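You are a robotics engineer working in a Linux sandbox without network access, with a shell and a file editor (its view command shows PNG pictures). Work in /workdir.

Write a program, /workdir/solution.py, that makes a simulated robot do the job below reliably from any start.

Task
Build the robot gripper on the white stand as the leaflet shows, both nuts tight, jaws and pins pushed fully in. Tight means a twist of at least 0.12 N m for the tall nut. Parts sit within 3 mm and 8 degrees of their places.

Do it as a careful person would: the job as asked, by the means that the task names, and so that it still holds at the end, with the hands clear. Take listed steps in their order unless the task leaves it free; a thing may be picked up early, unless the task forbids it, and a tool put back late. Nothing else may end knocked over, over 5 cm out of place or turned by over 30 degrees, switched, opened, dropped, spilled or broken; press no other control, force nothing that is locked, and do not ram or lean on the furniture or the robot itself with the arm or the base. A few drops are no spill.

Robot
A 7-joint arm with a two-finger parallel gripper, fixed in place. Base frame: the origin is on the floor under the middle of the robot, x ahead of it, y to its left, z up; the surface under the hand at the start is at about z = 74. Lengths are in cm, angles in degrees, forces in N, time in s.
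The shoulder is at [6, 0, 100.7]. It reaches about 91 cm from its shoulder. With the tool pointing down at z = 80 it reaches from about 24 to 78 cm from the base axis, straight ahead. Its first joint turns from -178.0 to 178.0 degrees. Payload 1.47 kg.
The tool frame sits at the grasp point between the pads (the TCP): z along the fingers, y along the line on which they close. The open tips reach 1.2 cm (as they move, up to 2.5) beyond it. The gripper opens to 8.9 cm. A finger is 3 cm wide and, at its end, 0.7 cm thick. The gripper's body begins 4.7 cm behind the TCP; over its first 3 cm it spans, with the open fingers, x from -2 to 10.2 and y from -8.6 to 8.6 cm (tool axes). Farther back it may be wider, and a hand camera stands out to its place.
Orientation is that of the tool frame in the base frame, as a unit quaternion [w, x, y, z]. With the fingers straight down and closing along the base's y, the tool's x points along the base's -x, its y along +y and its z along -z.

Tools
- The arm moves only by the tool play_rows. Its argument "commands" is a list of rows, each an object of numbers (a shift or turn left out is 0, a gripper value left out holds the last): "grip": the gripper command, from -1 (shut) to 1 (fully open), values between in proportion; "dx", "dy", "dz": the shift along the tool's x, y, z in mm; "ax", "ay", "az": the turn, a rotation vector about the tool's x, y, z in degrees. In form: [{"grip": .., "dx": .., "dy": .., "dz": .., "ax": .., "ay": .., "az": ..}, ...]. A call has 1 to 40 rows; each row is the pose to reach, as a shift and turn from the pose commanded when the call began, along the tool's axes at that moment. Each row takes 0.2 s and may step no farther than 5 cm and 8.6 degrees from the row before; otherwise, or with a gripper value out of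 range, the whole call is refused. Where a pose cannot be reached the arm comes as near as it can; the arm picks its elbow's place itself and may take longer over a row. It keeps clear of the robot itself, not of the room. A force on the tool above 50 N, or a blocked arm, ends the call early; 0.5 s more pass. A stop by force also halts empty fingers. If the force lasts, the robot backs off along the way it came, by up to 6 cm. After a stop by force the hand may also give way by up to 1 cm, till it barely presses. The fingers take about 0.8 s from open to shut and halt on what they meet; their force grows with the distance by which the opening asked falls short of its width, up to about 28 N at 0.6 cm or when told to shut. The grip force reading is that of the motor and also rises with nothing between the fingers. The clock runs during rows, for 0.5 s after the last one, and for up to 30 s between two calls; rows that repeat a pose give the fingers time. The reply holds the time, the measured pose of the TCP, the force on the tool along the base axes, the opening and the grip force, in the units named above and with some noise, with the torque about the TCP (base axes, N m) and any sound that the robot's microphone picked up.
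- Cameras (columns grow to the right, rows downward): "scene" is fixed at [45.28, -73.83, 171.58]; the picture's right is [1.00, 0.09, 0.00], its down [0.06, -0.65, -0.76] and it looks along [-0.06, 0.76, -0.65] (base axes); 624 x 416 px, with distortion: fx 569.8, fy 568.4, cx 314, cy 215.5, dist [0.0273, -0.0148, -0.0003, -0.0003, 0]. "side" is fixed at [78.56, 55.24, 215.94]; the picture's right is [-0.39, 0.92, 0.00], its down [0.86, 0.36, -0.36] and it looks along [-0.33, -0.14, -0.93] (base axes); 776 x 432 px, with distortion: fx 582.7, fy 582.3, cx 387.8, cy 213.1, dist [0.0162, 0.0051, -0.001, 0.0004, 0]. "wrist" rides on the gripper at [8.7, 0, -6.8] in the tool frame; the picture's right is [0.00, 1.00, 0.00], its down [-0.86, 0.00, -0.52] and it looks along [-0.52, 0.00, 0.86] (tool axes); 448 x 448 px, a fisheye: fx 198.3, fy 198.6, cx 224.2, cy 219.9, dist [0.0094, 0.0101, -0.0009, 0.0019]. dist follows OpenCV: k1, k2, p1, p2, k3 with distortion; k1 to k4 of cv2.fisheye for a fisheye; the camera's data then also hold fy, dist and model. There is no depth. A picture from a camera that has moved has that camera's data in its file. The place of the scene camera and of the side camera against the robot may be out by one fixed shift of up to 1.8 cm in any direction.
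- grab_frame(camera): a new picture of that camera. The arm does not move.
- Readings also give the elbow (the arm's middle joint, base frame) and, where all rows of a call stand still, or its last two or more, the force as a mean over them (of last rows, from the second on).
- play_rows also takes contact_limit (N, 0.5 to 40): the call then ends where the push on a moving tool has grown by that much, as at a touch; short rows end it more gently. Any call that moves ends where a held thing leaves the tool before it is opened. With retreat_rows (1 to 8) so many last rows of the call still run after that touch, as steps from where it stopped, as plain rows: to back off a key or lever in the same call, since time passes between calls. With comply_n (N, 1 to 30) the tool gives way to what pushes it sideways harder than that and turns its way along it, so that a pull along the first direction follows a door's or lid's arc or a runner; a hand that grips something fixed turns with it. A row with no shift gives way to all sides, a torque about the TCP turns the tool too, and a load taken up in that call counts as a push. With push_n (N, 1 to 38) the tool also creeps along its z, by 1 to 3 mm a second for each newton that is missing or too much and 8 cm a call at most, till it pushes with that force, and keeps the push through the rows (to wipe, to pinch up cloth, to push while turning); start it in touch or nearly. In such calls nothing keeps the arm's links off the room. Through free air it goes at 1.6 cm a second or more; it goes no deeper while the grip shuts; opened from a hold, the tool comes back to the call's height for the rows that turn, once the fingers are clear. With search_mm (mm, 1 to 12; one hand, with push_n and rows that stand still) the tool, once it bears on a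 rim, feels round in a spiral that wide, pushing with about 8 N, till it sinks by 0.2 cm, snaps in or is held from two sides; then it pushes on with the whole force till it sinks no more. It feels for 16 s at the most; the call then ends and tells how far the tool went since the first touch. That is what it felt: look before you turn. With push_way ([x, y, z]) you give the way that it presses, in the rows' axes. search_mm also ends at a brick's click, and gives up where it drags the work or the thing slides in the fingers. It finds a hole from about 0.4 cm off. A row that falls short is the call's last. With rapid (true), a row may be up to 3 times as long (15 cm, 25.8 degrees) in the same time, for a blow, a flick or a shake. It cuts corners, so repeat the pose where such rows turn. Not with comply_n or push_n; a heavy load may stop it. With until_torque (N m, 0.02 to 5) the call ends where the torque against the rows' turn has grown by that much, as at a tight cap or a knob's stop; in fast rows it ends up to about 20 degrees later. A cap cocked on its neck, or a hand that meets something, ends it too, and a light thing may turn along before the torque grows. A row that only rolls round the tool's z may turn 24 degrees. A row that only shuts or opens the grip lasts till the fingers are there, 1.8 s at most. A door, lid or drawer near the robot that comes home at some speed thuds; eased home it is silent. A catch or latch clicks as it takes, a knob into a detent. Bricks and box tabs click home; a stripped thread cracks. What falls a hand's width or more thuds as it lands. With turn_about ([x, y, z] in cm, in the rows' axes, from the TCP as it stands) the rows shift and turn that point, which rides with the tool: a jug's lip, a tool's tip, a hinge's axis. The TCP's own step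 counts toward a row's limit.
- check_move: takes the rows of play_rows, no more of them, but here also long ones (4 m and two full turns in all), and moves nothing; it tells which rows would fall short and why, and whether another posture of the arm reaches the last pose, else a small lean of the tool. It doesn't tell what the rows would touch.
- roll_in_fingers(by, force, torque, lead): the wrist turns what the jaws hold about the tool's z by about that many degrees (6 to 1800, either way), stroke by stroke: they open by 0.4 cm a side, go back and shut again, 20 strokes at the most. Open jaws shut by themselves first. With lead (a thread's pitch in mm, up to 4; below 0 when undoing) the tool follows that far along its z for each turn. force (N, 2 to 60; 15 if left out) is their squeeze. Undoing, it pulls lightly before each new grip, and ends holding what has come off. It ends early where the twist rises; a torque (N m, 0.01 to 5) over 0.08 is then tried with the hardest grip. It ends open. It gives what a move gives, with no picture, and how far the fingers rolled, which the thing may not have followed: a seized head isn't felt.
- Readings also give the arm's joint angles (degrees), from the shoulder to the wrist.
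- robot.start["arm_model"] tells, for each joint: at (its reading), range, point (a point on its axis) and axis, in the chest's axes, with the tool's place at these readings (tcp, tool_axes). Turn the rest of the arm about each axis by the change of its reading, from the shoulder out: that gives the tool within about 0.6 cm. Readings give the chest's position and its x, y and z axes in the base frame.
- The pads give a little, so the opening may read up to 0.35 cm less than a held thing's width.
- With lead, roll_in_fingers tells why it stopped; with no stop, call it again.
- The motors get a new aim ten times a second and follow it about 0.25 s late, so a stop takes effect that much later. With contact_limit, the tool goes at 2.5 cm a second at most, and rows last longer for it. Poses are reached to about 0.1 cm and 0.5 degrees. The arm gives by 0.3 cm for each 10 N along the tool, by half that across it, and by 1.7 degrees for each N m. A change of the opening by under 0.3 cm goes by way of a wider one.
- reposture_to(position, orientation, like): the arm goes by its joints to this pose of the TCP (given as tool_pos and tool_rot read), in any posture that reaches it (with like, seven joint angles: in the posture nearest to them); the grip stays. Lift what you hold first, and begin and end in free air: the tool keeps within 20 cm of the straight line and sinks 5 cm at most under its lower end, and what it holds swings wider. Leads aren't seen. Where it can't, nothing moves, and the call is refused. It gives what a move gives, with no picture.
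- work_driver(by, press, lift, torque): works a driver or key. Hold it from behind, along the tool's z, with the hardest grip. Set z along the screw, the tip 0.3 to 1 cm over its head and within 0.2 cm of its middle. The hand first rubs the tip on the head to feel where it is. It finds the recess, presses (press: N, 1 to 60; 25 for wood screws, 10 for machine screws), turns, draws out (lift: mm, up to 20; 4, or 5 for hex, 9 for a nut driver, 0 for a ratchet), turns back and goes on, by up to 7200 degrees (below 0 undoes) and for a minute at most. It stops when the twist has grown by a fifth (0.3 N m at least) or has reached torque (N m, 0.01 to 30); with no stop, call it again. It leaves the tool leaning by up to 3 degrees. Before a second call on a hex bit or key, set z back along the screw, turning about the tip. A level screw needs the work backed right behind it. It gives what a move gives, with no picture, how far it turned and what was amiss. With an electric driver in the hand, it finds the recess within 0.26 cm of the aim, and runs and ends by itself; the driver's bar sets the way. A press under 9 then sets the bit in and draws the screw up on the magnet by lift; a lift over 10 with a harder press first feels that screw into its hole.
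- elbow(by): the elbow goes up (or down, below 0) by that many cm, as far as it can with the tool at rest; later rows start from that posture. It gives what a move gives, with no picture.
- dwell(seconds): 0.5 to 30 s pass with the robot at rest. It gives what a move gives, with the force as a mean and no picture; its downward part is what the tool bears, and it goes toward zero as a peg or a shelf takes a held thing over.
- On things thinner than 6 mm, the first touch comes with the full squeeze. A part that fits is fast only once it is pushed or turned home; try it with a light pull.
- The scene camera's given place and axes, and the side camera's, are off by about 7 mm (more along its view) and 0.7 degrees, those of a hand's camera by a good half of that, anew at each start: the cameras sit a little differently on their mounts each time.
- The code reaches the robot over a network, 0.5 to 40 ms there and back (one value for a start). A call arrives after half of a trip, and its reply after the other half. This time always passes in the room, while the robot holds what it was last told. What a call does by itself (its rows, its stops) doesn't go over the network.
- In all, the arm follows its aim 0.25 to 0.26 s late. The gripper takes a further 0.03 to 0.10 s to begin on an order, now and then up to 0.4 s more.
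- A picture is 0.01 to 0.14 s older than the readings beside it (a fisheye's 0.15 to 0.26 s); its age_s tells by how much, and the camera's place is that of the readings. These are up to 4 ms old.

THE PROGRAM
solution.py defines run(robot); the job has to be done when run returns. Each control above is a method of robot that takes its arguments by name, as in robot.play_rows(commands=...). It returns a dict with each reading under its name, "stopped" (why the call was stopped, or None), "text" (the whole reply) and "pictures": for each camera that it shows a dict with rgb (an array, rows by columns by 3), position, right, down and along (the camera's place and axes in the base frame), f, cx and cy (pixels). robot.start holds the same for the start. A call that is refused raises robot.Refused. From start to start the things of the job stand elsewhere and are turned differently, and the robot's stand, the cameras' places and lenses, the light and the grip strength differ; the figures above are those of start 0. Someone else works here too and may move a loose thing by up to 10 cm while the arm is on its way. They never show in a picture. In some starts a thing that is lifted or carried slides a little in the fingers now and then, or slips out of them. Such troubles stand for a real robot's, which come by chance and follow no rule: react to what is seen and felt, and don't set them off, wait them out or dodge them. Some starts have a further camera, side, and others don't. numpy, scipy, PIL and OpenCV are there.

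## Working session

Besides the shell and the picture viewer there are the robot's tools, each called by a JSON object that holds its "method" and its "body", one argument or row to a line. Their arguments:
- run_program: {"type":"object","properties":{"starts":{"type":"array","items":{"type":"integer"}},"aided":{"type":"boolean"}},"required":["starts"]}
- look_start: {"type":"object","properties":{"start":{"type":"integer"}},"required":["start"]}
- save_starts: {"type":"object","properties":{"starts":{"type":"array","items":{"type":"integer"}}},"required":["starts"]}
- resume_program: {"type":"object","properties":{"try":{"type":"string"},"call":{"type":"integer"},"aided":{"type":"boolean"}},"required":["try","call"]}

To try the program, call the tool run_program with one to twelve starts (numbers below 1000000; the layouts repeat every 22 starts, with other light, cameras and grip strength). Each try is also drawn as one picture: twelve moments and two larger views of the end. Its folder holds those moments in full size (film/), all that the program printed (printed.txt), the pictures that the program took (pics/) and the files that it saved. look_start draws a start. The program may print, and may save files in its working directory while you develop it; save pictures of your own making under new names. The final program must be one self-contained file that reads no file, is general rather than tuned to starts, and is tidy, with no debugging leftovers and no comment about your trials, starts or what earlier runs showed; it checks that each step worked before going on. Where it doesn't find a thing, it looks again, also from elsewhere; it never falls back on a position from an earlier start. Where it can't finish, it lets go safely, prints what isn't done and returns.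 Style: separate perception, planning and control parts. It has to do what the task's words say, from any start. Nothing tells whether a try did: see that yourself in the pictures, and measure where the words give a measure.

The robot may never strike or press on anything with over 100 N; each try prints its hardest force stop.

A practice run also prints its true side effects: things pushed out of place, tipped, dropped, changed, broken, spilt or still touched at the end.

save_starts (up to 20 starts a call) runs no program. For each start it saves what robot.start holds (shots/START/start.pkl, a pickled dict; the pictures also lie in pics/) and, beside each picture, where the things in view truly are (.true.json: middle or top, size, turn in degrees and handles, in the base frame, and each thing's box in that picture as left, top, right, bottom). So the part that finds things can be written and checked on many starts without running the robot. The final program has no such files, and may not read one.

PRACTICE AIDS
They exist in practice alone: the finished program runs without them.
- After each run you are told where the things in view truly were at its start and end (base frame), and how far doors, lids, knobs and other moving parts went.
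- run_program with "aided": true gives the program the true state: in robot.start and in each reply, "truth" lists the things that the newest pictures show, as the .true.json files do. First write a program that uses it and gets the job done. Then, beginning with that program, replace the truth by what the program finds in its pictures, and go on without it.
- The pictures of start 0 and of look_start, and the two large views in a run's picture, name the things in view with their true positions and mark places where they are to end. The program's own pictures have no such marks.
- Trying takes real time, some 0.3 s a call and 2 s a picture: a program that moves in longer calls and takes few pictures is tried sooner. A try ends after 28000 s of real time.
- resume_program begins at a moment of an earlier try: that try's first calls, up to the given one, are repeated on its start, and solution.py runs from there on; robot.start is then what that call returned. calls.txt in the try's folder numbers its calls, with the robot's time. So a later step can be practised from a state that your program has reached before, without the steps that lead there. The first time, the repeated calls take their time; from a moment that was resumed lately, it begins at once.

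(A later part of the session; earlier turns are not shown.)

```bash
cd /workdir/dev; cat show.py; python3 show.py 014_start4 -7 330 62 74 176; cat ../src/21_locate.py
```

```text
"""show.py RUN half px  note-indices... : crops of the notes' views with overlays"""
from viz import *
from rec import notes,fat,scene_of
def show(items,half,n,cols=None,plain=False):
    V=[];C={}
    for run,i in items:
        N=C.setdefault(run,None) or notes(run);C[run]=N;d=N[i]
        th=[(KINDS[k].solid,T) for k,T in d['things']];c=apply(th[0][1],th[0][0].middle)
        for v in map(fat,d['views']):V.append(crop(v,c,half,n,() if plain else th,label=f"{run.split('start')[-1]}#{i} {d['tag']}"))
    sheet(V,cols or max(1,1260//n))
if __name__=='__main__':
    show([(sys.argv[1],int(i)) for i in sys.argv[4:]],abs(float(sys.argv[2])),int(sys.argv[3]),plain=float(sys.argv[2])<0)
COLOUR_WEIGHT = 1.2
CHANCE_SUPPORT = 0.3
NEAR_SIGHT_BIAS = 0.08      # by how much a thing between the fingers seems higher than it is
LEVEL_ONLY = np.diag([3.0, 3.0, 1e9, 1e9, 1e9, 3.0])


@dataclass
class Fit:
    """A pose of a part, with the evidence for it in total and as a share of what is possible."""
    pose: np.ndarray
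    score: float
    edges: float
    colour: float
    shown: float

    @property
    def quality(self):
        return 0.7 * self.edges + 0.3 * self.colour


@cache
def attitudes(kind, lean):
    """Turns of a part that leave it within an angle of one of its ways of lying."""
    step = np.clip(np.degrees(0.9 / kind.solid.reach), 8, 20)
    if kind.symmetry == ROUND:
        ups = rotate(turn(np.arange(step, 180, step)[:, None] * Y), Z[None])[:, 0]
    else:
        ups = sphere_points(int(41253 / (1.3 * step) ** 2))
        ups = ups[ups[:, 0] + ups[:, 1] >= 0] if kind.symmetry == 2 else ups
    off = np.min([angle_between(ups, rest) for rest in kind.rests], axis=0)
    turns = []
    for up in [*kind.rests, *ups[(off <= lean) & (off > 0.4 * step)]]:
        period = 360
        if abs(up[2]) > 0.999:
            period = 360 / kind.symmetry if kind.symmetry else step
        yaws = np.linspace(0, period, round(period / step), endpoint=False)
        turns.append(turn(yaws[:, None] * Z) @ turn(swing(up, Z)))
    return np.vstack(turns)


def usual_lean(kind):
    """How far a part leans that rests on a mat's edge or the like."""
    return min(40, 120 / kind.solid.reach)


class Finder:
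    """Finds the pose of one kind of part in some views, given what else is known to be there."""

    def __init__(self, kind, views, scene, *without):
        self.kind, self.solid, self.views, self.scene = kind, kind.solid, views, scene
        self.materials = sorted({block.material for block in self.solid.filled})
        self.others, self.skyline = scene.things(*without), scene.skyline(*without)
        self.likeness = {}
        for view in views:
            expected = view.expected_materials(scene, *without)
            self.likeness[view] = np.array([view.likeness(m, expected) for m in self.materials])

    def search(self, around, radius, lean, guesses=()):
        """The best fit with the part's mark within a radius of a place."""
        supports = [partial(self.scene.ground, shrink=1)]
        under = around + 0.6 * self.solid.reach * sphere_points(30)
        if np.mean(self.skyline(under) > self.scene.ground(under) + 0.3) > 0.1:
            supports.append(self.skyline)
        poses = np.vstack([self._scan(around, radius, lean, support) for support in supports])
        for keep, reaches in ((14, (0.45, 0.35, 0.3)), (8, (0.3, 0.2, 0.15))):
            poses = self._align(poses, reaches)
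            poses = poses[np.argsort(-self._scores(poses)[0])[:keep]]
        finalists = []
        for pose in poses:
            if len(finalists) < 4 and not any(self.alike(pose, other) for other in finalists):
                finalists.append(pose)
        fits = [self.polish(pose) for pose in (*finalists, *guesses)]
        return max(fits, key=lambda fit: fit.score)

    def polish(self, pose):
        """The fit next to a pose; a part that seems to lie flat is taken to lie exactly so."""
        if self.kind.reversible and pose[2, 2] < 0:
            pose = pose @ turn_about(self.solid.middle, 180 * X)
        pose = refine(self.solid, pose, self.views, hidden_by=self.others)
        fit = self.judge(pose)
        up = pose[2, :3]
        rests = self.kind.rests
        if self.kind.symmetry == ROUND:
            rests = [np.r_[unit(up[:2]) * np.hypot(*rest[:2]), rest[2]] for rest in rests]
        elif self.kind.symmetry == 2:
            rests = [*rests, *(rest * (-1, -1, 1) for rest in rests)]
        rest = max(rests, key=lambda rest: rest @ up)
        level = turn_about(apply(pose, self.solid.middle), swing(rotate(pose, rest), Z)) @ pose
        height = self._height_over_ground(level)
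        if angle_between(up, rest) < 9 and abs(height) < 0.3:
            level = refine(self.solid, shift(0, 0, -height) @ level, self.views, (2, 1.5, 1.5),
                           LEVEL_ONLY, self.others)
            flat = self.judge(level)
            flat.score += 0.08 * abs(flat.score)
            if flat.score > fit.score or angle_between(up, rest) * self.solid.reach < 4:
                return flat
        return fit

    def judge(self, pose):
        """The fit at just this pose, with a discount if a part is unlikely to lie so."""
        fit = self.evidence(pose)
        points = apply(pose, self.solid.points)
        sunk, afloat = -self._height_over_ground(pose), (points[:, 2] - self.skyline(points)).min()
        doubt = np.clip(0.5 * (sunk - 0.2), 0, 0.5) + np.clip(0.2 * (afloat - 0.2), 0, 0.25)
        doubt += 0.03 * (pose[2, 2] < -0.5)
        fit.score -= doubt * abs(fit.score)
        return fit

    def evidence(self, pose):
        return self.fits(pose[None])[0]

    def fits(self, poses):
        return [Fit(*values) for values in zip(poses, *self._scores(poses, exact=True))]

    def alike(self, a, b, distance=0.3, angle=12):
        """Whether two poses put the part in much the same place."""
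        apart = np.linalg.norm(apply(a, self.solid.middle) - apply(b, self.solid.middle))
        return apart < distance and attitude_difference(self.kind, a, b) < angle

    def _height_over_ground(self, pose):
        points = apply(pose, self.solid.points)
        return (points[:, 2] - self.scene.ground(points, 2)).min()

    def _sketch(self, view, poses, exact=False):
        """The outline and the faces that a view has of the part at each pose."""
        eyes = apply(inverse(poses), view.eye[None])[:, 0]
        if exact:
            outline, faces = self.solid.outline(eyes), self.solid.faces(eyes, 500)
            outline = [a[:, outline[2].any(0)] for a in outline]
        else:
            nearest = ((eyes - self.solid.middle) @ VIEW_DIRECTIONS.T).argmax(1)
            outline, faces = ([a[nearest] for a in sketch] for sketch in self.solid.sketches)
        return ((apply(poses, outline[0]), rotate(poses, outline[1]), outline[2]),
                (apply(poses, faces[0]), np.searchsorted(self.materials, faces[1][..., 0]), faces[2]))

    def _scan(self, around, radius, lean, support):
        """Tries attitudes on a grid of places, resting on a support; gives the best poses."""
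        pitch = 0.22 + 0.04 * self.solid.reach
        steps = np.arange(-round(radius / pitch), round(radius / pitch) + 1) * pitch
        offsets = lattice(steps, steps, [0]).reshape(-1, 3)
        offsets = offsets[np.linalg.norm(offsets, axis=1) < radius + pitch / 2]
        turns = shift(around) @ attitudes(self.kind, lean) @ shift(-self.kind.mark)
        scores, poses = [], []
        for batch in np.array_split(turns, min(len(turns), 1 + len(turns) * len(offsets) // 2500)):
            points = apply(batch, self.solid.points[:160]).astype(np.float32)
            lowest = np.argsort(points[..., 2], axis=1)[:, :80 if self.solid.high[2] > 2 else None]
            points = np.take_along_axis(points, lowest[..., None], 1)[:, None]
            ground = support(points[..., :2] + offsets[:, None, :2].astype(np.float32))
            moves = offsets + (ground - points[..., 2]).max(-1)[..., None] * Z
            total = sum(self._scan_view(view, batch, moves, around) for view in self.views)
            best = np.argsort(-total, axis=1)[:, :1 + 8 // len(turns)]
            index = np.arange(len(batch))[:, None], best
            scores.append(total[index].ravel())
            poses.append((shift(moves[index]) @ batch[:, None]).reshape(-1, 4, 4))
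        return np.vstack(poses)[np.argsort(-np.concatenate(scores))[:48 if lean else 20]]

    def _scan_view(self, view, poses, moves, around):
        usual = np.median(moves, axis=1)
        (points, tangents, lengths), (spots, materials, areas) = self._sketch(view, shift(usual) @ poses)
        height, width = view.usable.shape

        def cells(pixels):
            pixels = np.round(pixels).astype(np.int32)
            return pixels[..., 1] * width + pixels[..., 0]

        moved = cells(view.project(around + moves) - view.project(around + usual)[:, None])[..., None]
        pixels = view.project(points)
        way = view.project(points + 0.02 * tangents) - pixels
        direction = np.round(np.arctan2(way[..., 1], way[..., 0]) / np.pi * EDGE_DIRECTIONS)
        plane = (direction % EDGE_DIRECTIONS).astype(np.int32) * (height * width)
        tolerance = 0.7 + 0.15 * view.focal[0] / np.linalg.norm(around - view.eye)
        worth = np.r_[np.exp(-0.5 * (np.arange(255) / 8 / tolerance) ** 2) - 0.4, 0].astype(np.float32)
        edges = worth[view.edge_distances.take((plane + cells(pixels))[:, None] + moved, mode="clip")]
        plane = materials.astype(np.int32) * (height * width)
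        colours = self.likeness[view].take((plane + cells(view.project(spots)))[:, None] + moved,
                                           mode="clip")
        return (edges @ lengths[..., None].astype(np.float32)
                + COLOUR_WEIGHT * colours @ areas[..., None].astype(np.float32))[..., 0]

    def _align(self, poses, reaches):
        """Draws many poses at once toward the edges that lie within each reach in turn."""
        for reach in reaches:
            pivots = apply(poses, self.solid.middle[None])
            matrix, right = np.tile(6.0 * np.eye(6), (len(poses), 1, 1)), 0
            for view in self.views:
                span = max(1.5, reach * view.focal[0] / np.linalg.norm(pivots[0] - view.eye))
                rows, offsets, weights = edge_equations(view, *self._sketch(view, poses)[0],
                                                        pivots, span)
                weighted = np.swapaxes(rows * weights[..., None], 1, 2)
                matrix, right = matrix + weighted @ rows, right + weighted @ offsets[..., None]
            poses = nudge(1.3 * np.linalg.solve(matrix, right)[..., 0], pivots[:, 0]) @ poses
        return poses

    def _scores(self, poses, exact=False):
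        """For each pose: the score, and the shares of its edges found, of its faces rightly
        coloured and of its edges in the pictures."""
        found = length = colour = area = whole = 1e-6
        for view in self.views:
            (points, tangents, lengths), (spots, materials, areas) = self._sketch(view, poses, exact)
            whole += lengths.sum(1)
            if exact:
                lengths = lengths * in_sight(points, view.eye, self.others)
                areas = areas * in_sight(spots, view.eye, self.others)
            _, offsets, distinct, shown = view.match_edges(points, tangents, 1.5)
            found += (lengths * distinct * np.exp(-0.5 * (offsets / 0.8) ** 2)).sum(1)
            length += (lengths * shown).sum(1)
            pixels = view.project(spots)
            for index, likeness in enumerate(self.likeness[view]):
                colour += (areas * (materials == index) * look_up(likeness, pixels)).sum(1)
            area += (areas * view.shows(pixels)).sum(1)
        score = (found - CHANCE_SUPPORT * length + COLOUR_WEIGHT * colour) / len(self.views)
        return score, found / (length + 0.1), colour / (area + 0.01), length / whole


def attitude_difference(kind, a, b):
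    """The angle between two poses of a part, not counting turns that change nothing."""
    if kind.symmetry == ROUND:
        return angle_between(a[:3, 2], b[:3, 2])
    return min(separation(a, b @ turn(360 / kind.symmetry * i * Z))[1] for i in range(kind.symmetry))


def best_views(views, point, count):
    """A few views that show a point from near by and from different sides."""
    views = [view for view in views
             if view.shows(view.project(point + 1.5 * sphere_points(12))).mean() > 0.8]
    chosen = []
    while views and len(chosen) < count:
        def merit(view):
            apart = min([angle_between(view.eye - point, other.eye - point) for other in chosen] + [50])
            return (10 + apart) / np.linalg.norm(view.eye - point) ** 2

        chosen.append(max(views, key=merit))
        views.remove(chosen[-1])
    return chosen


def likely_places(kind, views, scene, count, ruled_out):
    """The places on the table where the views show most of a kind's material that nothing known
    accounts for, each with the strength of that sign."""
    cell = 0.4
    places = apply(scene.stand, lattice(np.arange(-58, 58, cell), np.arange(-20, 36, cell), [0])[:, :, 0])
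    places[..., 2] = cv2.medianBlur(np.float32(scene.skyline(*scene.loose())(places)), 5)
    heights = sorted({round(float(kind.mark @ up - (kind.solid.points @ up).min()), 1)
                      for up in kind.rests[:2]})
    signs, weights = np.zeros((2, len(heights)) + places.shape[:2], np.float32)
    for view in views:
        likeness = view.likeness(kind.material, view.expected_materials(scene))
        distances = np.linalg.norm(places - view.eye, axis=-1)
        near = distances < 2.1 * (view.eye[2] - TABLE_Z)
        for index, height in enumerate(heights):
            pixels = view.project(places[near] + height * Z)
            weight = view.shows(pixels) * (30 / distances[near]) ** 2
            signs[index, near] += weight * (look_up(likeness, pixels) + 1) / 2
            weights[index, near] += weight
    size = np.sort(kind.solid.high - kind.solid.low)[1]
    signs = cv2.GaussianBlur((signs / (weights + 0.15)).max(0) ** 2, (0, 0), 0.25 * size / cell)
    if scene.leaflet is not None:
        signs[LEAFLET.distance(apply(inverse(scene.leaflet), places)) < 0.5] = 0
    for place in ruled_out:
        signs[np.linalg.norm(places[..., :2] - place[:2], axis=-1) < 2] = 0
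    found = []
    for _ in range(count):
        index = np.unravel_index(signs.argmax(), signs.shape)
        found.append((places[index] + heights[-1] * Z, signs[index]))
        signs[np.linalg.norm(places[..., :2] - places[index][:2], axis=-1) < 1 + 0.6 * size] = 0
    return found


def overlap(kind, pose, scene, without=None):
    """The share of a part at a pose that would lie inside of, or right on, other known things."""
    points = apply(pose, kind.solid.points[:200])
    return np.any([solid.distance(apply(inverse(where), points)) < 0.08
                   for solid, where in scene.things(without) if solid not in MATS], axis=0).mean()


SURE_QUALITY = 0.58
LEAST_QUALITY = 0.33
ABSENT_QUALITY = 0.1
SURE_EDGES = 0.55
LEAST_EDGES = 0.47
ABSENT_EDGES = 0.38


def spot(kind, views, scene, ruled_out=()):
    """The best fit of a part of this kind that the scene does not hold yet, or None."""
    places = likely_places(kind, views, scene, 5, ruled_out)
    finders = [(place, Finder(kind, best_views(views, place, 4), scene))
               for place, sign in places if sign > max(0.04, 0.3 * places[0][1])]
    best = None
    for lean, (place, finder) in product((0, usual_lean(kind)), finders):
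        if len(finder.views) < 2:
            continue
        fit = finder.search(place, 0.5 + 0.25 * kind.solid.reach, lean)
        if overlap(kind, fit.pose, scene) < 0.25 and (best is None or fit.score > best.score):
            best = fit
            if best.quality > SURE_QUALITY:
                break
    return best if best and best.quality > LEAST_QUALITY else None


def slide_in_fingers(kind, pose, view, scene):
    """The pose of a held part, if the hand's camera shows that it has slid down or tipped between
    the pads; otherwise None."""
    closing = view.tool[:3, 1]
    down = unit(closing * closing[2] - Z)
    slides, tips = lattice(np.arange(-0.12, 1.4, 0.06), (-15, -8, 0, 8, 15)).reshape(-1, 2).T
    poses = (shift(slides[:, None] * down)
             @ turn_about(apply(pose, kind.solid.middle), tips[:, None] * closing) @ pose)
    fits = Finder(kind, [view], scene).fits(shift(-NEAR_SIGHT_BIAS * down) @ poses)
    merits = np.array([fit.quality for fit in fits]) - 0.007 * np.abs(tips) - 0.04 * slides
    if merits.max() < merits[(slides < 0.15) & (tips == 0)].max() + 0.02 or slides[merits.argmax()] < 0.15:
        return None
    return poses[merits.argmax()]
```

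View /workdir/pics/v.png

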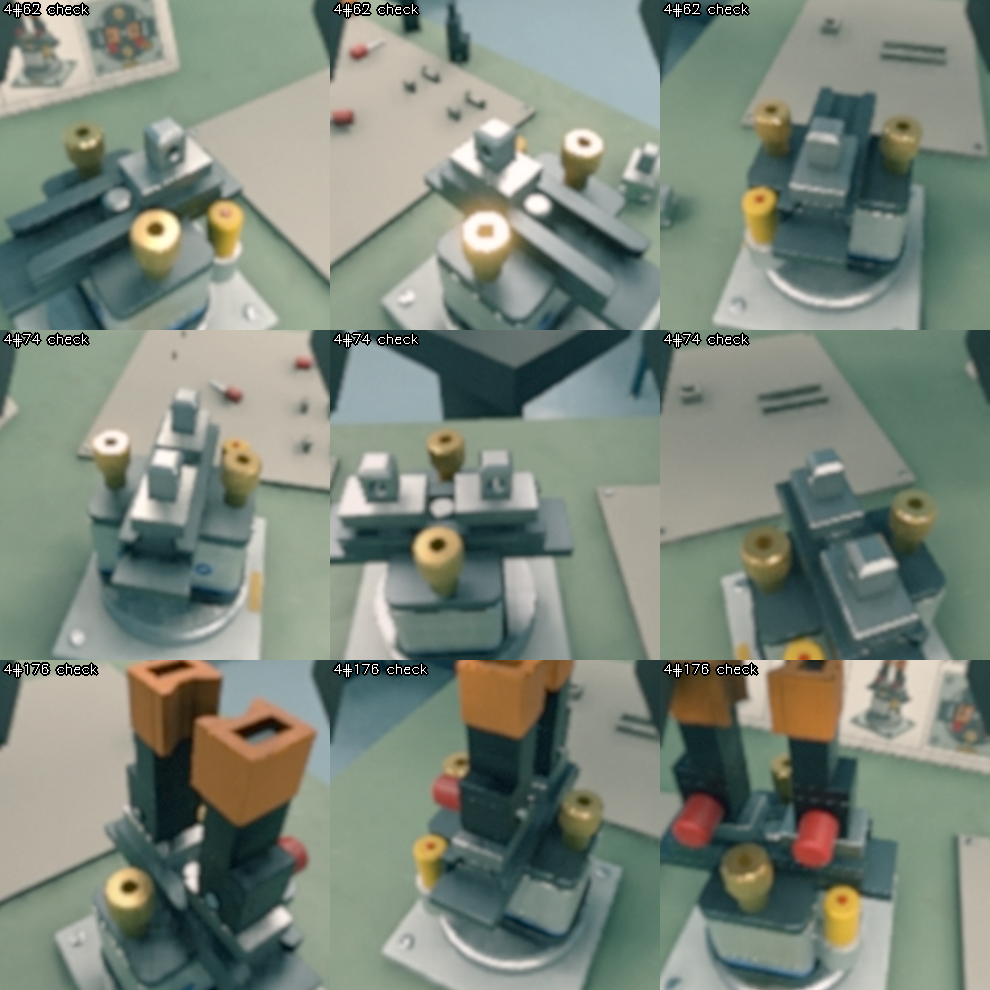

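```bash
cd /workdir; cat src/12_kinds.py src/30_kinematics.py
```

```text
ROUND = 0
SIDES = (X, -X, Y, -Y)


@dataclass(eq=False)
class Kind:
    """A kind of part."""
    name: str
    solid: Solid
    material: int      # the material that gives it away in a picture
    symmetry: int      # how many turns about its z look alike, or ROUND
    rests: tuple       # its directions that point up when it lies on a level surface, usual first
    count: int = 1
    reversible: bool = False      # whether it is the same upside down
    crispness: float = 1.0        # how plainly the solid's edges show on the real part

    @cached_property
    def mark(self):
        """The middle of its telling material."""
        skin = self.solid.skin
        return skin[skin[:, 6] == self.material, :3].mean(0)


KINDS = {kind.name: kind for kind in (
    Kind("gasket", GASKET, BLUE, 2, (Z,), reversible=True),
    Kind("pad", PAD, ORANGE, 1, (Z, *SIDES, -Z), 2),
    Kind("pin", PIN, RED, ROUND, (X, -Z), 2),
    Kind("sensor", SENSOR, YELLOW, ROUND, (Z, X, -Z)),
    Kind("piston", PISTON, BRASS, ROUND, (Z, unit(X - 0.4 * Z))),
    Kind("nut", NUT, BRASS, ROUND, (Z, X, -Z), 2),
    Kind("housing", HOUSING, METAL, 1, (Z, X, Y, -Y, -Z)),
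    Kind("guide", GUIDE, SLATE, 2, (Z, -Z)),
    Kind("adapter", ADAPTER, BLACK, 2, (Z,), reversible=True),
    Kind("finger", FINGER, BLACK, 1, (Z, *SIDES), 2),
    Kind("spring", SPRING, BLACK, ROUND, (Z, X), reversible=True, crispness=0.8),
    Kind("jaw", JAW, METAL, 2, (Z, X, Y), 2))}
STAND_KIND = Kind("stand", STAND, METAL, 1, (Z,))


@dataclass(eq=False)
class Part:
    kind: Kind
    pose: np.ndarray = None      # None while it is held or has not been found
    last_seen: np.ndarray = None
    doubts: int = 0              # how often it has shown unclearly since it was last taken
    misses: tuple = ()           # the poses of the tool in which taking it has failed since then

    def lose(self):
        self.last_seen, self.pose = self.middle, None

    @property
    def middle(self):
        return apply(self.pose, self.kind.solid.middle)


GROUND_CELL = 0.1
GROUND_CORNER = np.array([-60.0, -21.0])


@cache
def ground_map(shrink):
    """Heights of the table and what is fixed to it, in the stand's frame, with everything
    narrowed (or, below 0, widened) by so many cells."""
    heights = np.full((580, 1200), TABLE_IN_STAND, np.float32)
    tops = [rings[-1] for solid in (*MATS, *FIXTURES, STAND) for _, rings in solid.rings]
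    for top in tops:
        cells = np.round((top[:, :2] - GROUND_CORNER) / GROUND_CELL).astype(np.int32)
        cv2.fillPoly(heights, [cells], float(top[0, 2]))
    kernel = np.ones((2 * abs(shrink) + 1,) * 2, np.uint8)
    return (cv2.erode if shrink > 0 else cv2.dilate)(heights, kernel)


@dataclass
class Scene:
    """What is known about the table: the poses of the stand, the leaflet and the parts."""
    stand: np.ndarray
    leaflet: np.ndarray = None
    parts: list = field(default_factory=lambda: [
        Part(kind) for kind in KINDS.values() for _ in range(kind.count)])
    fitted: dict = field(default_factory=dict)     # the parts on the stand, by their steps' titles

    def loose(self):
        return [part for part in self.parts
                if part.pose is not None and part not in self.fitted.values()]

    def things(self, *without):
        """Pairs of solid and pose, the flat and far ones first."""
        things = [(solid, self.stand) for solid in MATS]
        if self.leaflet is not None:
            things.append((LEAFLET, self.leaflet))
        things += [(solid, self.stand) for solid in (*FIXTURES, STAND)]
        return things + [(part.kind.solid, part.pose) for part in self.parts
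                         if part.pose is not None and part not in without]

    def cloud(self, *without):
        """Points all over the stand, the fixtures and the parts, and round the mats."""
        points = [apply(pose, solid.points) for solid, pose in self.things(*without)
                  if solid not in (*MATS, LEAFLET)]
        return np.vstack([*points, apply(self.stand, MAT_RIMS)]).astype(np.float32)

    def ground(self, points, shrink=0):
        """The height of the fixed surface under each point."""
        return self._heights(ground_map(shrink), points)

    def skyline(self, *without):
        """A function that gives the height of the topmost surface, parts included, at points."""
        heights = cv2.morphologyEx(self._relief(self.cloud(*without)), cv2.MORPH_CLOSE, np.ones((5, 5)))
        return partial(self._heights, np.maximum(heights, ground_map(0)))

    def canopy(self, margin):
        """The same with the leaflet, and with everything widened by a margin."""
        heights = self._relief(np.vstack([self.cloud(), apply(self.leaflet, LEAFLET.points)]))
        kernel = np.ones((2 * round(margin / GROUND_CELL) + 1,) * 2)
        return partial(self._heights, cv2.dilate(np.maximum(heights, ground_map(0)), kernel))

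    def _relief(self, points):
        heights = np.full_like(ground_map(0), TABLE_IN_STAND)
        cells = np.round(self._cells(points)).astype(int).T[::-1]
        np.maximum.at(heights.ravel(), np.ravel_multi_index(cells, heights.shape, "clip"),
                      points[:, 2] - self.stand[2, 3])
        return heights

    def _cells(self, points):
        local = (points[..., :2] - self.stand[:2, 3]) @ self.stand[:2, :2]
        return (local - GROUND_CORNER) / GROUND_CELL

    def _heights(self, heights, points):
        return look_up(heights, self._cells(points), cv2.INTER_NEAREST) + self.stand[2, 3]
# ======================================================================================
# Planning
# ======================================================================================

class Kinematics:
    """The arm's geometry, and its posture with the elbow on top for any pose of the tool."""

    def __init__(self, start):
        model, chest = start["arm_model"], np.array(start["chest position"])
        self.first_joints, self.limits = np.array(model["at"]), np.array(model["range"])
        self.points, self.axes = model["point"] + chest, unit(model["axis"])
        self.first_tool = frame(*unit(model["tool_axes"])[1:], model["tcp"] + chest)
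        self.shoulder = self.points[1]
        upright = [link[0] for link in self._links(np.zeros((1, 7)))]
        elbow, wrist = (apply(upright[i], self.points[i]) for i in (3, 5))
        tool = upright[-1] @ self.first_tool
        self.upper_arm, self.forearm = (complex(z, x) for x, _, z in (elbow - self.shoulder,
                                                                      wrist - elbow))
        self.hand, self.hinge_in_tool = tool[:3, 3] - wrist, tool[1, :3]

    def _links(self, joints):
        link = np.eye(4)
        for point, axis, angles in zip(self.points, self.axes, (joints - self.first_joints).T):
            link = link @ turn_about(point, angles[:, None] * axis)
            yield link

    def tool_poses(self, joints):
        return list(self._links(joints))[-1] @ self.first_tool

    def bearing(self, points):
        """The angle about the vertical at which points lie from the shoulder."""
        x, y, _ = (points - self.shoulder).T
        return np.degrees(np.arctan2(y, x))

    def postures(self, poses):
        """The joint angles for each pose, and how awkward they are (infinite if out of reach)."""
        def angle_about(axis, a, b):
            return np.arctan2(dot(np.cross(a, b), axis), dot(a, b))

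        z = poses[..., :3, 2]
        flange = poses[..., :3, 3] - self.hand[2] * z - self.shoulder
        hinge = unit(np.cross(Z, flange))
        upper, lower = self.upper_arm, self.forearm
        for _ in range(6):
            wrist = flange - self.hand[0] * unit(np.cross(hinge, z))
            out = unit(wrist * (1, 1, 0))
            side = np.cross(Z, out)
            target = wrist[..., 2] + 1j * dot(wrist, out)
            stretch = (abs(target) ** 2 - abs(upper) ** 2 - abs(lower) ** 2) / abs(2 * upper * lower)
            bend = np.arccos(np.clip(stretch, -1, 1)) + np.angle(upper / lower)
            lean = np.angle(target / (upper + lower * np.exp(1j * bend)))
            along = np.cos(lean + bend)[..., None] * Z + np.sin(lean + bend)[..., None] * out
            wanted = unit(np.cross(along, z))
            miss = wanted * np.sign(dot(wanted, side))[..., None] - hinge
            hinge = unit(hinge + 0.8 * miss)
        joints = np.degrees([np.arctan2(out[..., 1], out[..., 0]), lean, 0 * lean, bend,
                             angle_about(along, side, hinge), angle_about(hinge, along, z),
                             angle_about(z, hinge, poses[..., :3, :3] @ self.hinge_in_tool)])
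        strain = (3 * np.maximum(stretch, 0) ** 10 + 0.5 * (joints[6] / 170) ** 4
                  + (joints[4] / 80) ** 4 + (np.maximum(25 - abs(joints[5]), 0) / 15) ** 2
                  + 1.5 * (joints[5] < 0))
        joints = np.moveaxis(joints, 0, -1)
        reached = (np.all((joints > self.limits[:, 0] + 4) & (joints < self.limits[:, 1] - 4), -1)
                   & (stretch < 0.98) & (dot(miss, miss) < 0.002))
        return joints, np.where(reached, strain, np.inf)


def box_distance(points, low, high):
    """The signed distance of points from a box."""
    outside = np.maximum(low - points, points - high)
    return np.linalg.norm(np.maximum(outside, 0), axis=-1) + np.minimum(outside.max(-1), 0)


@cache
def hand_points(gap, spacing):
    """Points all through the hand."""
    half = np.vstack([box_points(box, spacing) for box in hand_boxes(gap)])
    return np.unique(np.vstack([half, half * (1, -1, 1)]), axis=0)


FLIGHT_HEIGHT = TABLE_Z + 7.5
FLIGHT_MARGIN = 1.6
CARRY_MARGIN = 1.8
AMPLE_ROOM = 0.4
BODY_MARGINS = np.float32([0, 0, 0, 0.15, 0.2, 0.3, 0.3, 0.6, 0.6, 0.6, 1.0])[:, None]


class Obstacles:
    """How far the hand keeps from the known things, leaving some parts out of account."""

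    def __init__(self, scene, *without):
        self.scene, self.without = scene, without
        self.things = [thing for thing in scene.things(*without) if thing[0] not in MATS]

    @cached_property
    def skyline(self):
        return self.scene.skyline(*self.without)

    @cached_property
    def _cubes(self):
        """Points on the things, the middles of the 1 cm cubes that hold them, and each point's cube."""
        cloud = self.scene.cloud(*self.without)
        cells = np.round(cloud)
        _, first, cubes = np.unique(cells @ (1e6, 1e3, 1), return_index=True, return_inverse=True)
        return cloud, cells[first], cubes

    def in_free_air(self, tools, points):
        """For each pose of the tool, whether these points of its frame are well clear of all."""
        points = apply(tools, points)
        free = points[..., 2].min(-1) > FLIGHT_HEIGHT
        for solid, pose in self.things:
            if apply(pose, solid.middle)[2] + solid.reach + FLIGHT_MARGIN > FLIGHT_HEIGHT:
                local = apply(inverse(pose), points[free])
                distances = (solid.distance(local) - 1.5 if solid is LEAFLET
                             else box_distance(local, solid.low, solid.high))
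                free[free] = distances.min(-1) > FLIGHT_MARGIN
        return free

    def clearance(self, tool, gap, sweep=0.0):
        """The hand's distance from the nearest thing, up to AMPLE_ROOM, as it moves back along
        its fingers by a sweep. The table counts for the hand's body only."""
        low, high = np.moveaxis(hand_boxes(gap)[:, :, None], 1, 0)
        low[..., 2] -= sweep
        to_tool = inverse(tool).astype(np.float32)

        def distances(points):
            local = apply(to_tool, points)
            local[:, 1] = np.abs(local[:, 1])
            return (box_distance(local, low, high) - BODY_MARGINS).min(0)

        cloud, middles, cubes = self._cubes
        near = np.linalg.norm(middles - apply(tool, -6 * Z), axis=1) < 14
        near[near] = distances(middles[near]) < AMPLE_ROOM + 0.87
        body = hand_points(OPEN_GAP, 3.0)
        body = apply(tool, body[body[:, 2] < -4.6])
        return min(distances(cloud[near[cubes]]).min(initial=AMPLE_ROOM),
                   body[:, 2].min() - TABLE_Z - 1.3,
                   LEAFLET.blocks[0].distance(apply(inverse(self.scene.leaflet), body)).min() - 1.8)


def raised(pose, height):
    """The pose, lifted to a height if it lies below that."""
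    return shift(0, 0, max(0, height - pose[2, 3])) @ pose


def joint_path_is_free(kinematics, obstacles, begin, end, points):
    count = 2 + int(np.abs((end - begin) * (1, 1, 1, 1, 0.5, 0.5, 0.2)).max() / 2)
    return obstacles.in_free_air(kinematics.tool_poses(np.linspace(begin, end, count)), points).all()


def joint_stops(kinematics, begin, end):
    """Postures that split a swing of the joints into pieces in which the tool strays little."""
    places = kinematics.tool_poses(np.linspace(begin, end, 15))[:, :3, 3]
    strays = np.linalg.norm(places - np.linspace(places[0], places[-1], 15), axis=1)
    if strays.max() < 15 and places[:, 2].min() > places[[0, -1], 2].min() - 3:
        return [end]
    middle = (begin + end) / 2
    return joint_stops(kinematics, begin, middle) + joint_stops(kinematics, middle, end)


def flight_height(kinematics, obstacles, begin, end, points):
    """The least height at which the joints can swing the tool from over one pose to over
    another, or None."""
    for height in min(begin[2, 3], end[2, 3]) + np.arange(0, 30, 1.5):
        joints, strain = kinematics.postures(np.array([raised(begin, height), raised(end, height)]))
        if np.isfinite(strain[1]) and joint_path_is_free(kinematics, obstacles, *joints, points):
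            return height
    return None


def carrying_path(kinematics, scene, begin, end, points):
    """Poses from over one pose to over another that keep these points of the tool's frame just
    above the things, and rather go round tall ones and off the table's edge; or None."""
    joints = kinematics.postures(np.array([begin, end]))[0]
    way = (end - begin)[:3, 3]
    count = 3 + int(max(np.linalg.norm(way) / 1.7, np.linalg.norm(np.diff(joints, axis=0)) / 6))
    shares = np.linspace(0, 1, count)
    swung = kinematics.tool_poses(np.linspace(*joints, count))
    swung[[0, -1]] = begin, end
    canopy = scene.canopy(CARRY_MARGIN - 0.3)
    floor = FLIGHT_HEIGHT if sum(part.pose is None for part in scene.parts) > 1 else TABLE_Z
    slope = 1.7 * np.maximum(np.abs(np.arange(count) - np.arange(count)[:, None]) - 1, 0)
    best, least = None, np.inf
    for bow in (0, 0.12, -0.12, 0.25, -0.25, 0.4, -0.4):
        places = begin[:3, 3] + np.outer(shares, way) + np.outer(bow * np.sin(np.pi * shares), np.cross(Z, way))
        yaws = kinematics.bearing(places) - kinematics.bearing(swung[:, :3, 3])
        poses = shift(places) @ turn(np.outer(yaws, Z)) @ shift(-swung[:, :3, 3]) @ swung
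        swept = apply(poses, points)
        lacking = (np.maximum(canopy(swept) + CARRY_MARGIN, floor) - swept[..., 2]).max(1)
        lacking[[0, -1]] = np.maximum(lacking[[0, -1]], 0)
        poses[:, 2, 3] = (places[:, 2] + lacking - slope).max(1)
        postures, strain = kinematics.postures(poses)
        nearness = np.maximum(10 + TABLE_RIM[:, 1].min() - apply(inverse(scene.stand), places)[:, 1], 0)
        cost = np.mean(poses[:, 2, 3] + 2 * strain + nearness) + 3 * abs(bow)
        if cost < least and np.abs(np.diff(postures, axis=0)).max() < 25:
            best, least = poses, cost
    return best


DOWN = turn(180 * Y)


def waiting_pose(stand):
    """A pose high over the stand, clear of everything."""
    return stand @ shift(0, -4, 25) @ turn(-90 * Z) @ DOWN


def survey_poses(kinematics, stand):
    """Poses in two rows high over the table, from which the hand's camera sees all of it."""
    columns = np.linspace(-38, 38, 5)
    poses = [stand @ shift(x, y, 20) @ turn(yaw * Z) @ DOWN
             for xs, y, yaw in ((columns, -5, 90), (columns[::-1], 6, -90)) for x in xs]
    for pose in poses:
        out = (pose[:3, 3] - kinematics.shoulder) * (1, 1, 0)
        pose = shift(unit(out) * np.clip(np.linalg.norm(out), 30, 66) - out) @ pose
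        choices = pose @ turn(np.array([0, 25, -25])[:, None] * Z)
        yield choices[(kinematics.postures(choices)[1] + (0, 0.2, 0.2)).argmin()]


def viewpoints(kinematics, obstacles, target, slant=30, count=3, distance=16.5):
    """Poses of the tool from which its camera looks at a point from several sides, as nearly
    as may be at this distance and at this angle from the vertical. The sides differ each time."""
    outward = unit(np.cross(target - kinematics.shoulder, Z))
    yaw, lean, farther = lattice(np.arange(0, 360, 15), (0, 12, 24, 34), (0, 1.5, 3, 6, 10, 14)
                                 ).reshape(-1, 3, 1).transpose(1, 0, 2)
    sight = apply(CAMERA_IN_TOOL, (distance + farther) * Z)
    poses = (shift(target) @ turn(lean * outward) @ turn(yaw * Z) @ DOWN @ turn((30 - slant) * Y)
             @ shift(-sight))
    joints, strain = kinematics.postures(poses)
    costs = strain + 0.02 * lean[:, 0] + 0.12 * farther[:, 0] + CHANCE.uniform(0, 0.05, len(poses))
    within = np.isfinite(costs)
    costs[within] += np.where(obstacles.in_free_air(shift(0, 0, -0.4) @ poses[within],
                                                    hand_points(OPEN_GAP, 4.0)), 0, np.inf)
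    eyes = apply(poses, CAMERA_IN_TOOL[None, :3, 3])[:, 0] - target
    wanted = 1.7 * max(slant, 15) * np.sin(np.pi / max(count, 2))
    chosen = []
    while len(chosen) < count and np.isfinite(costs.min()):
        chosen.append(costs.argmin())
        costs += 6 * np.maximum(1 - angle_between(eyes, eyes[chosen[-1]]) / wanted, 0)
    return poses[sorted(chosen, key=lambda index: joints[index, 6])]
```

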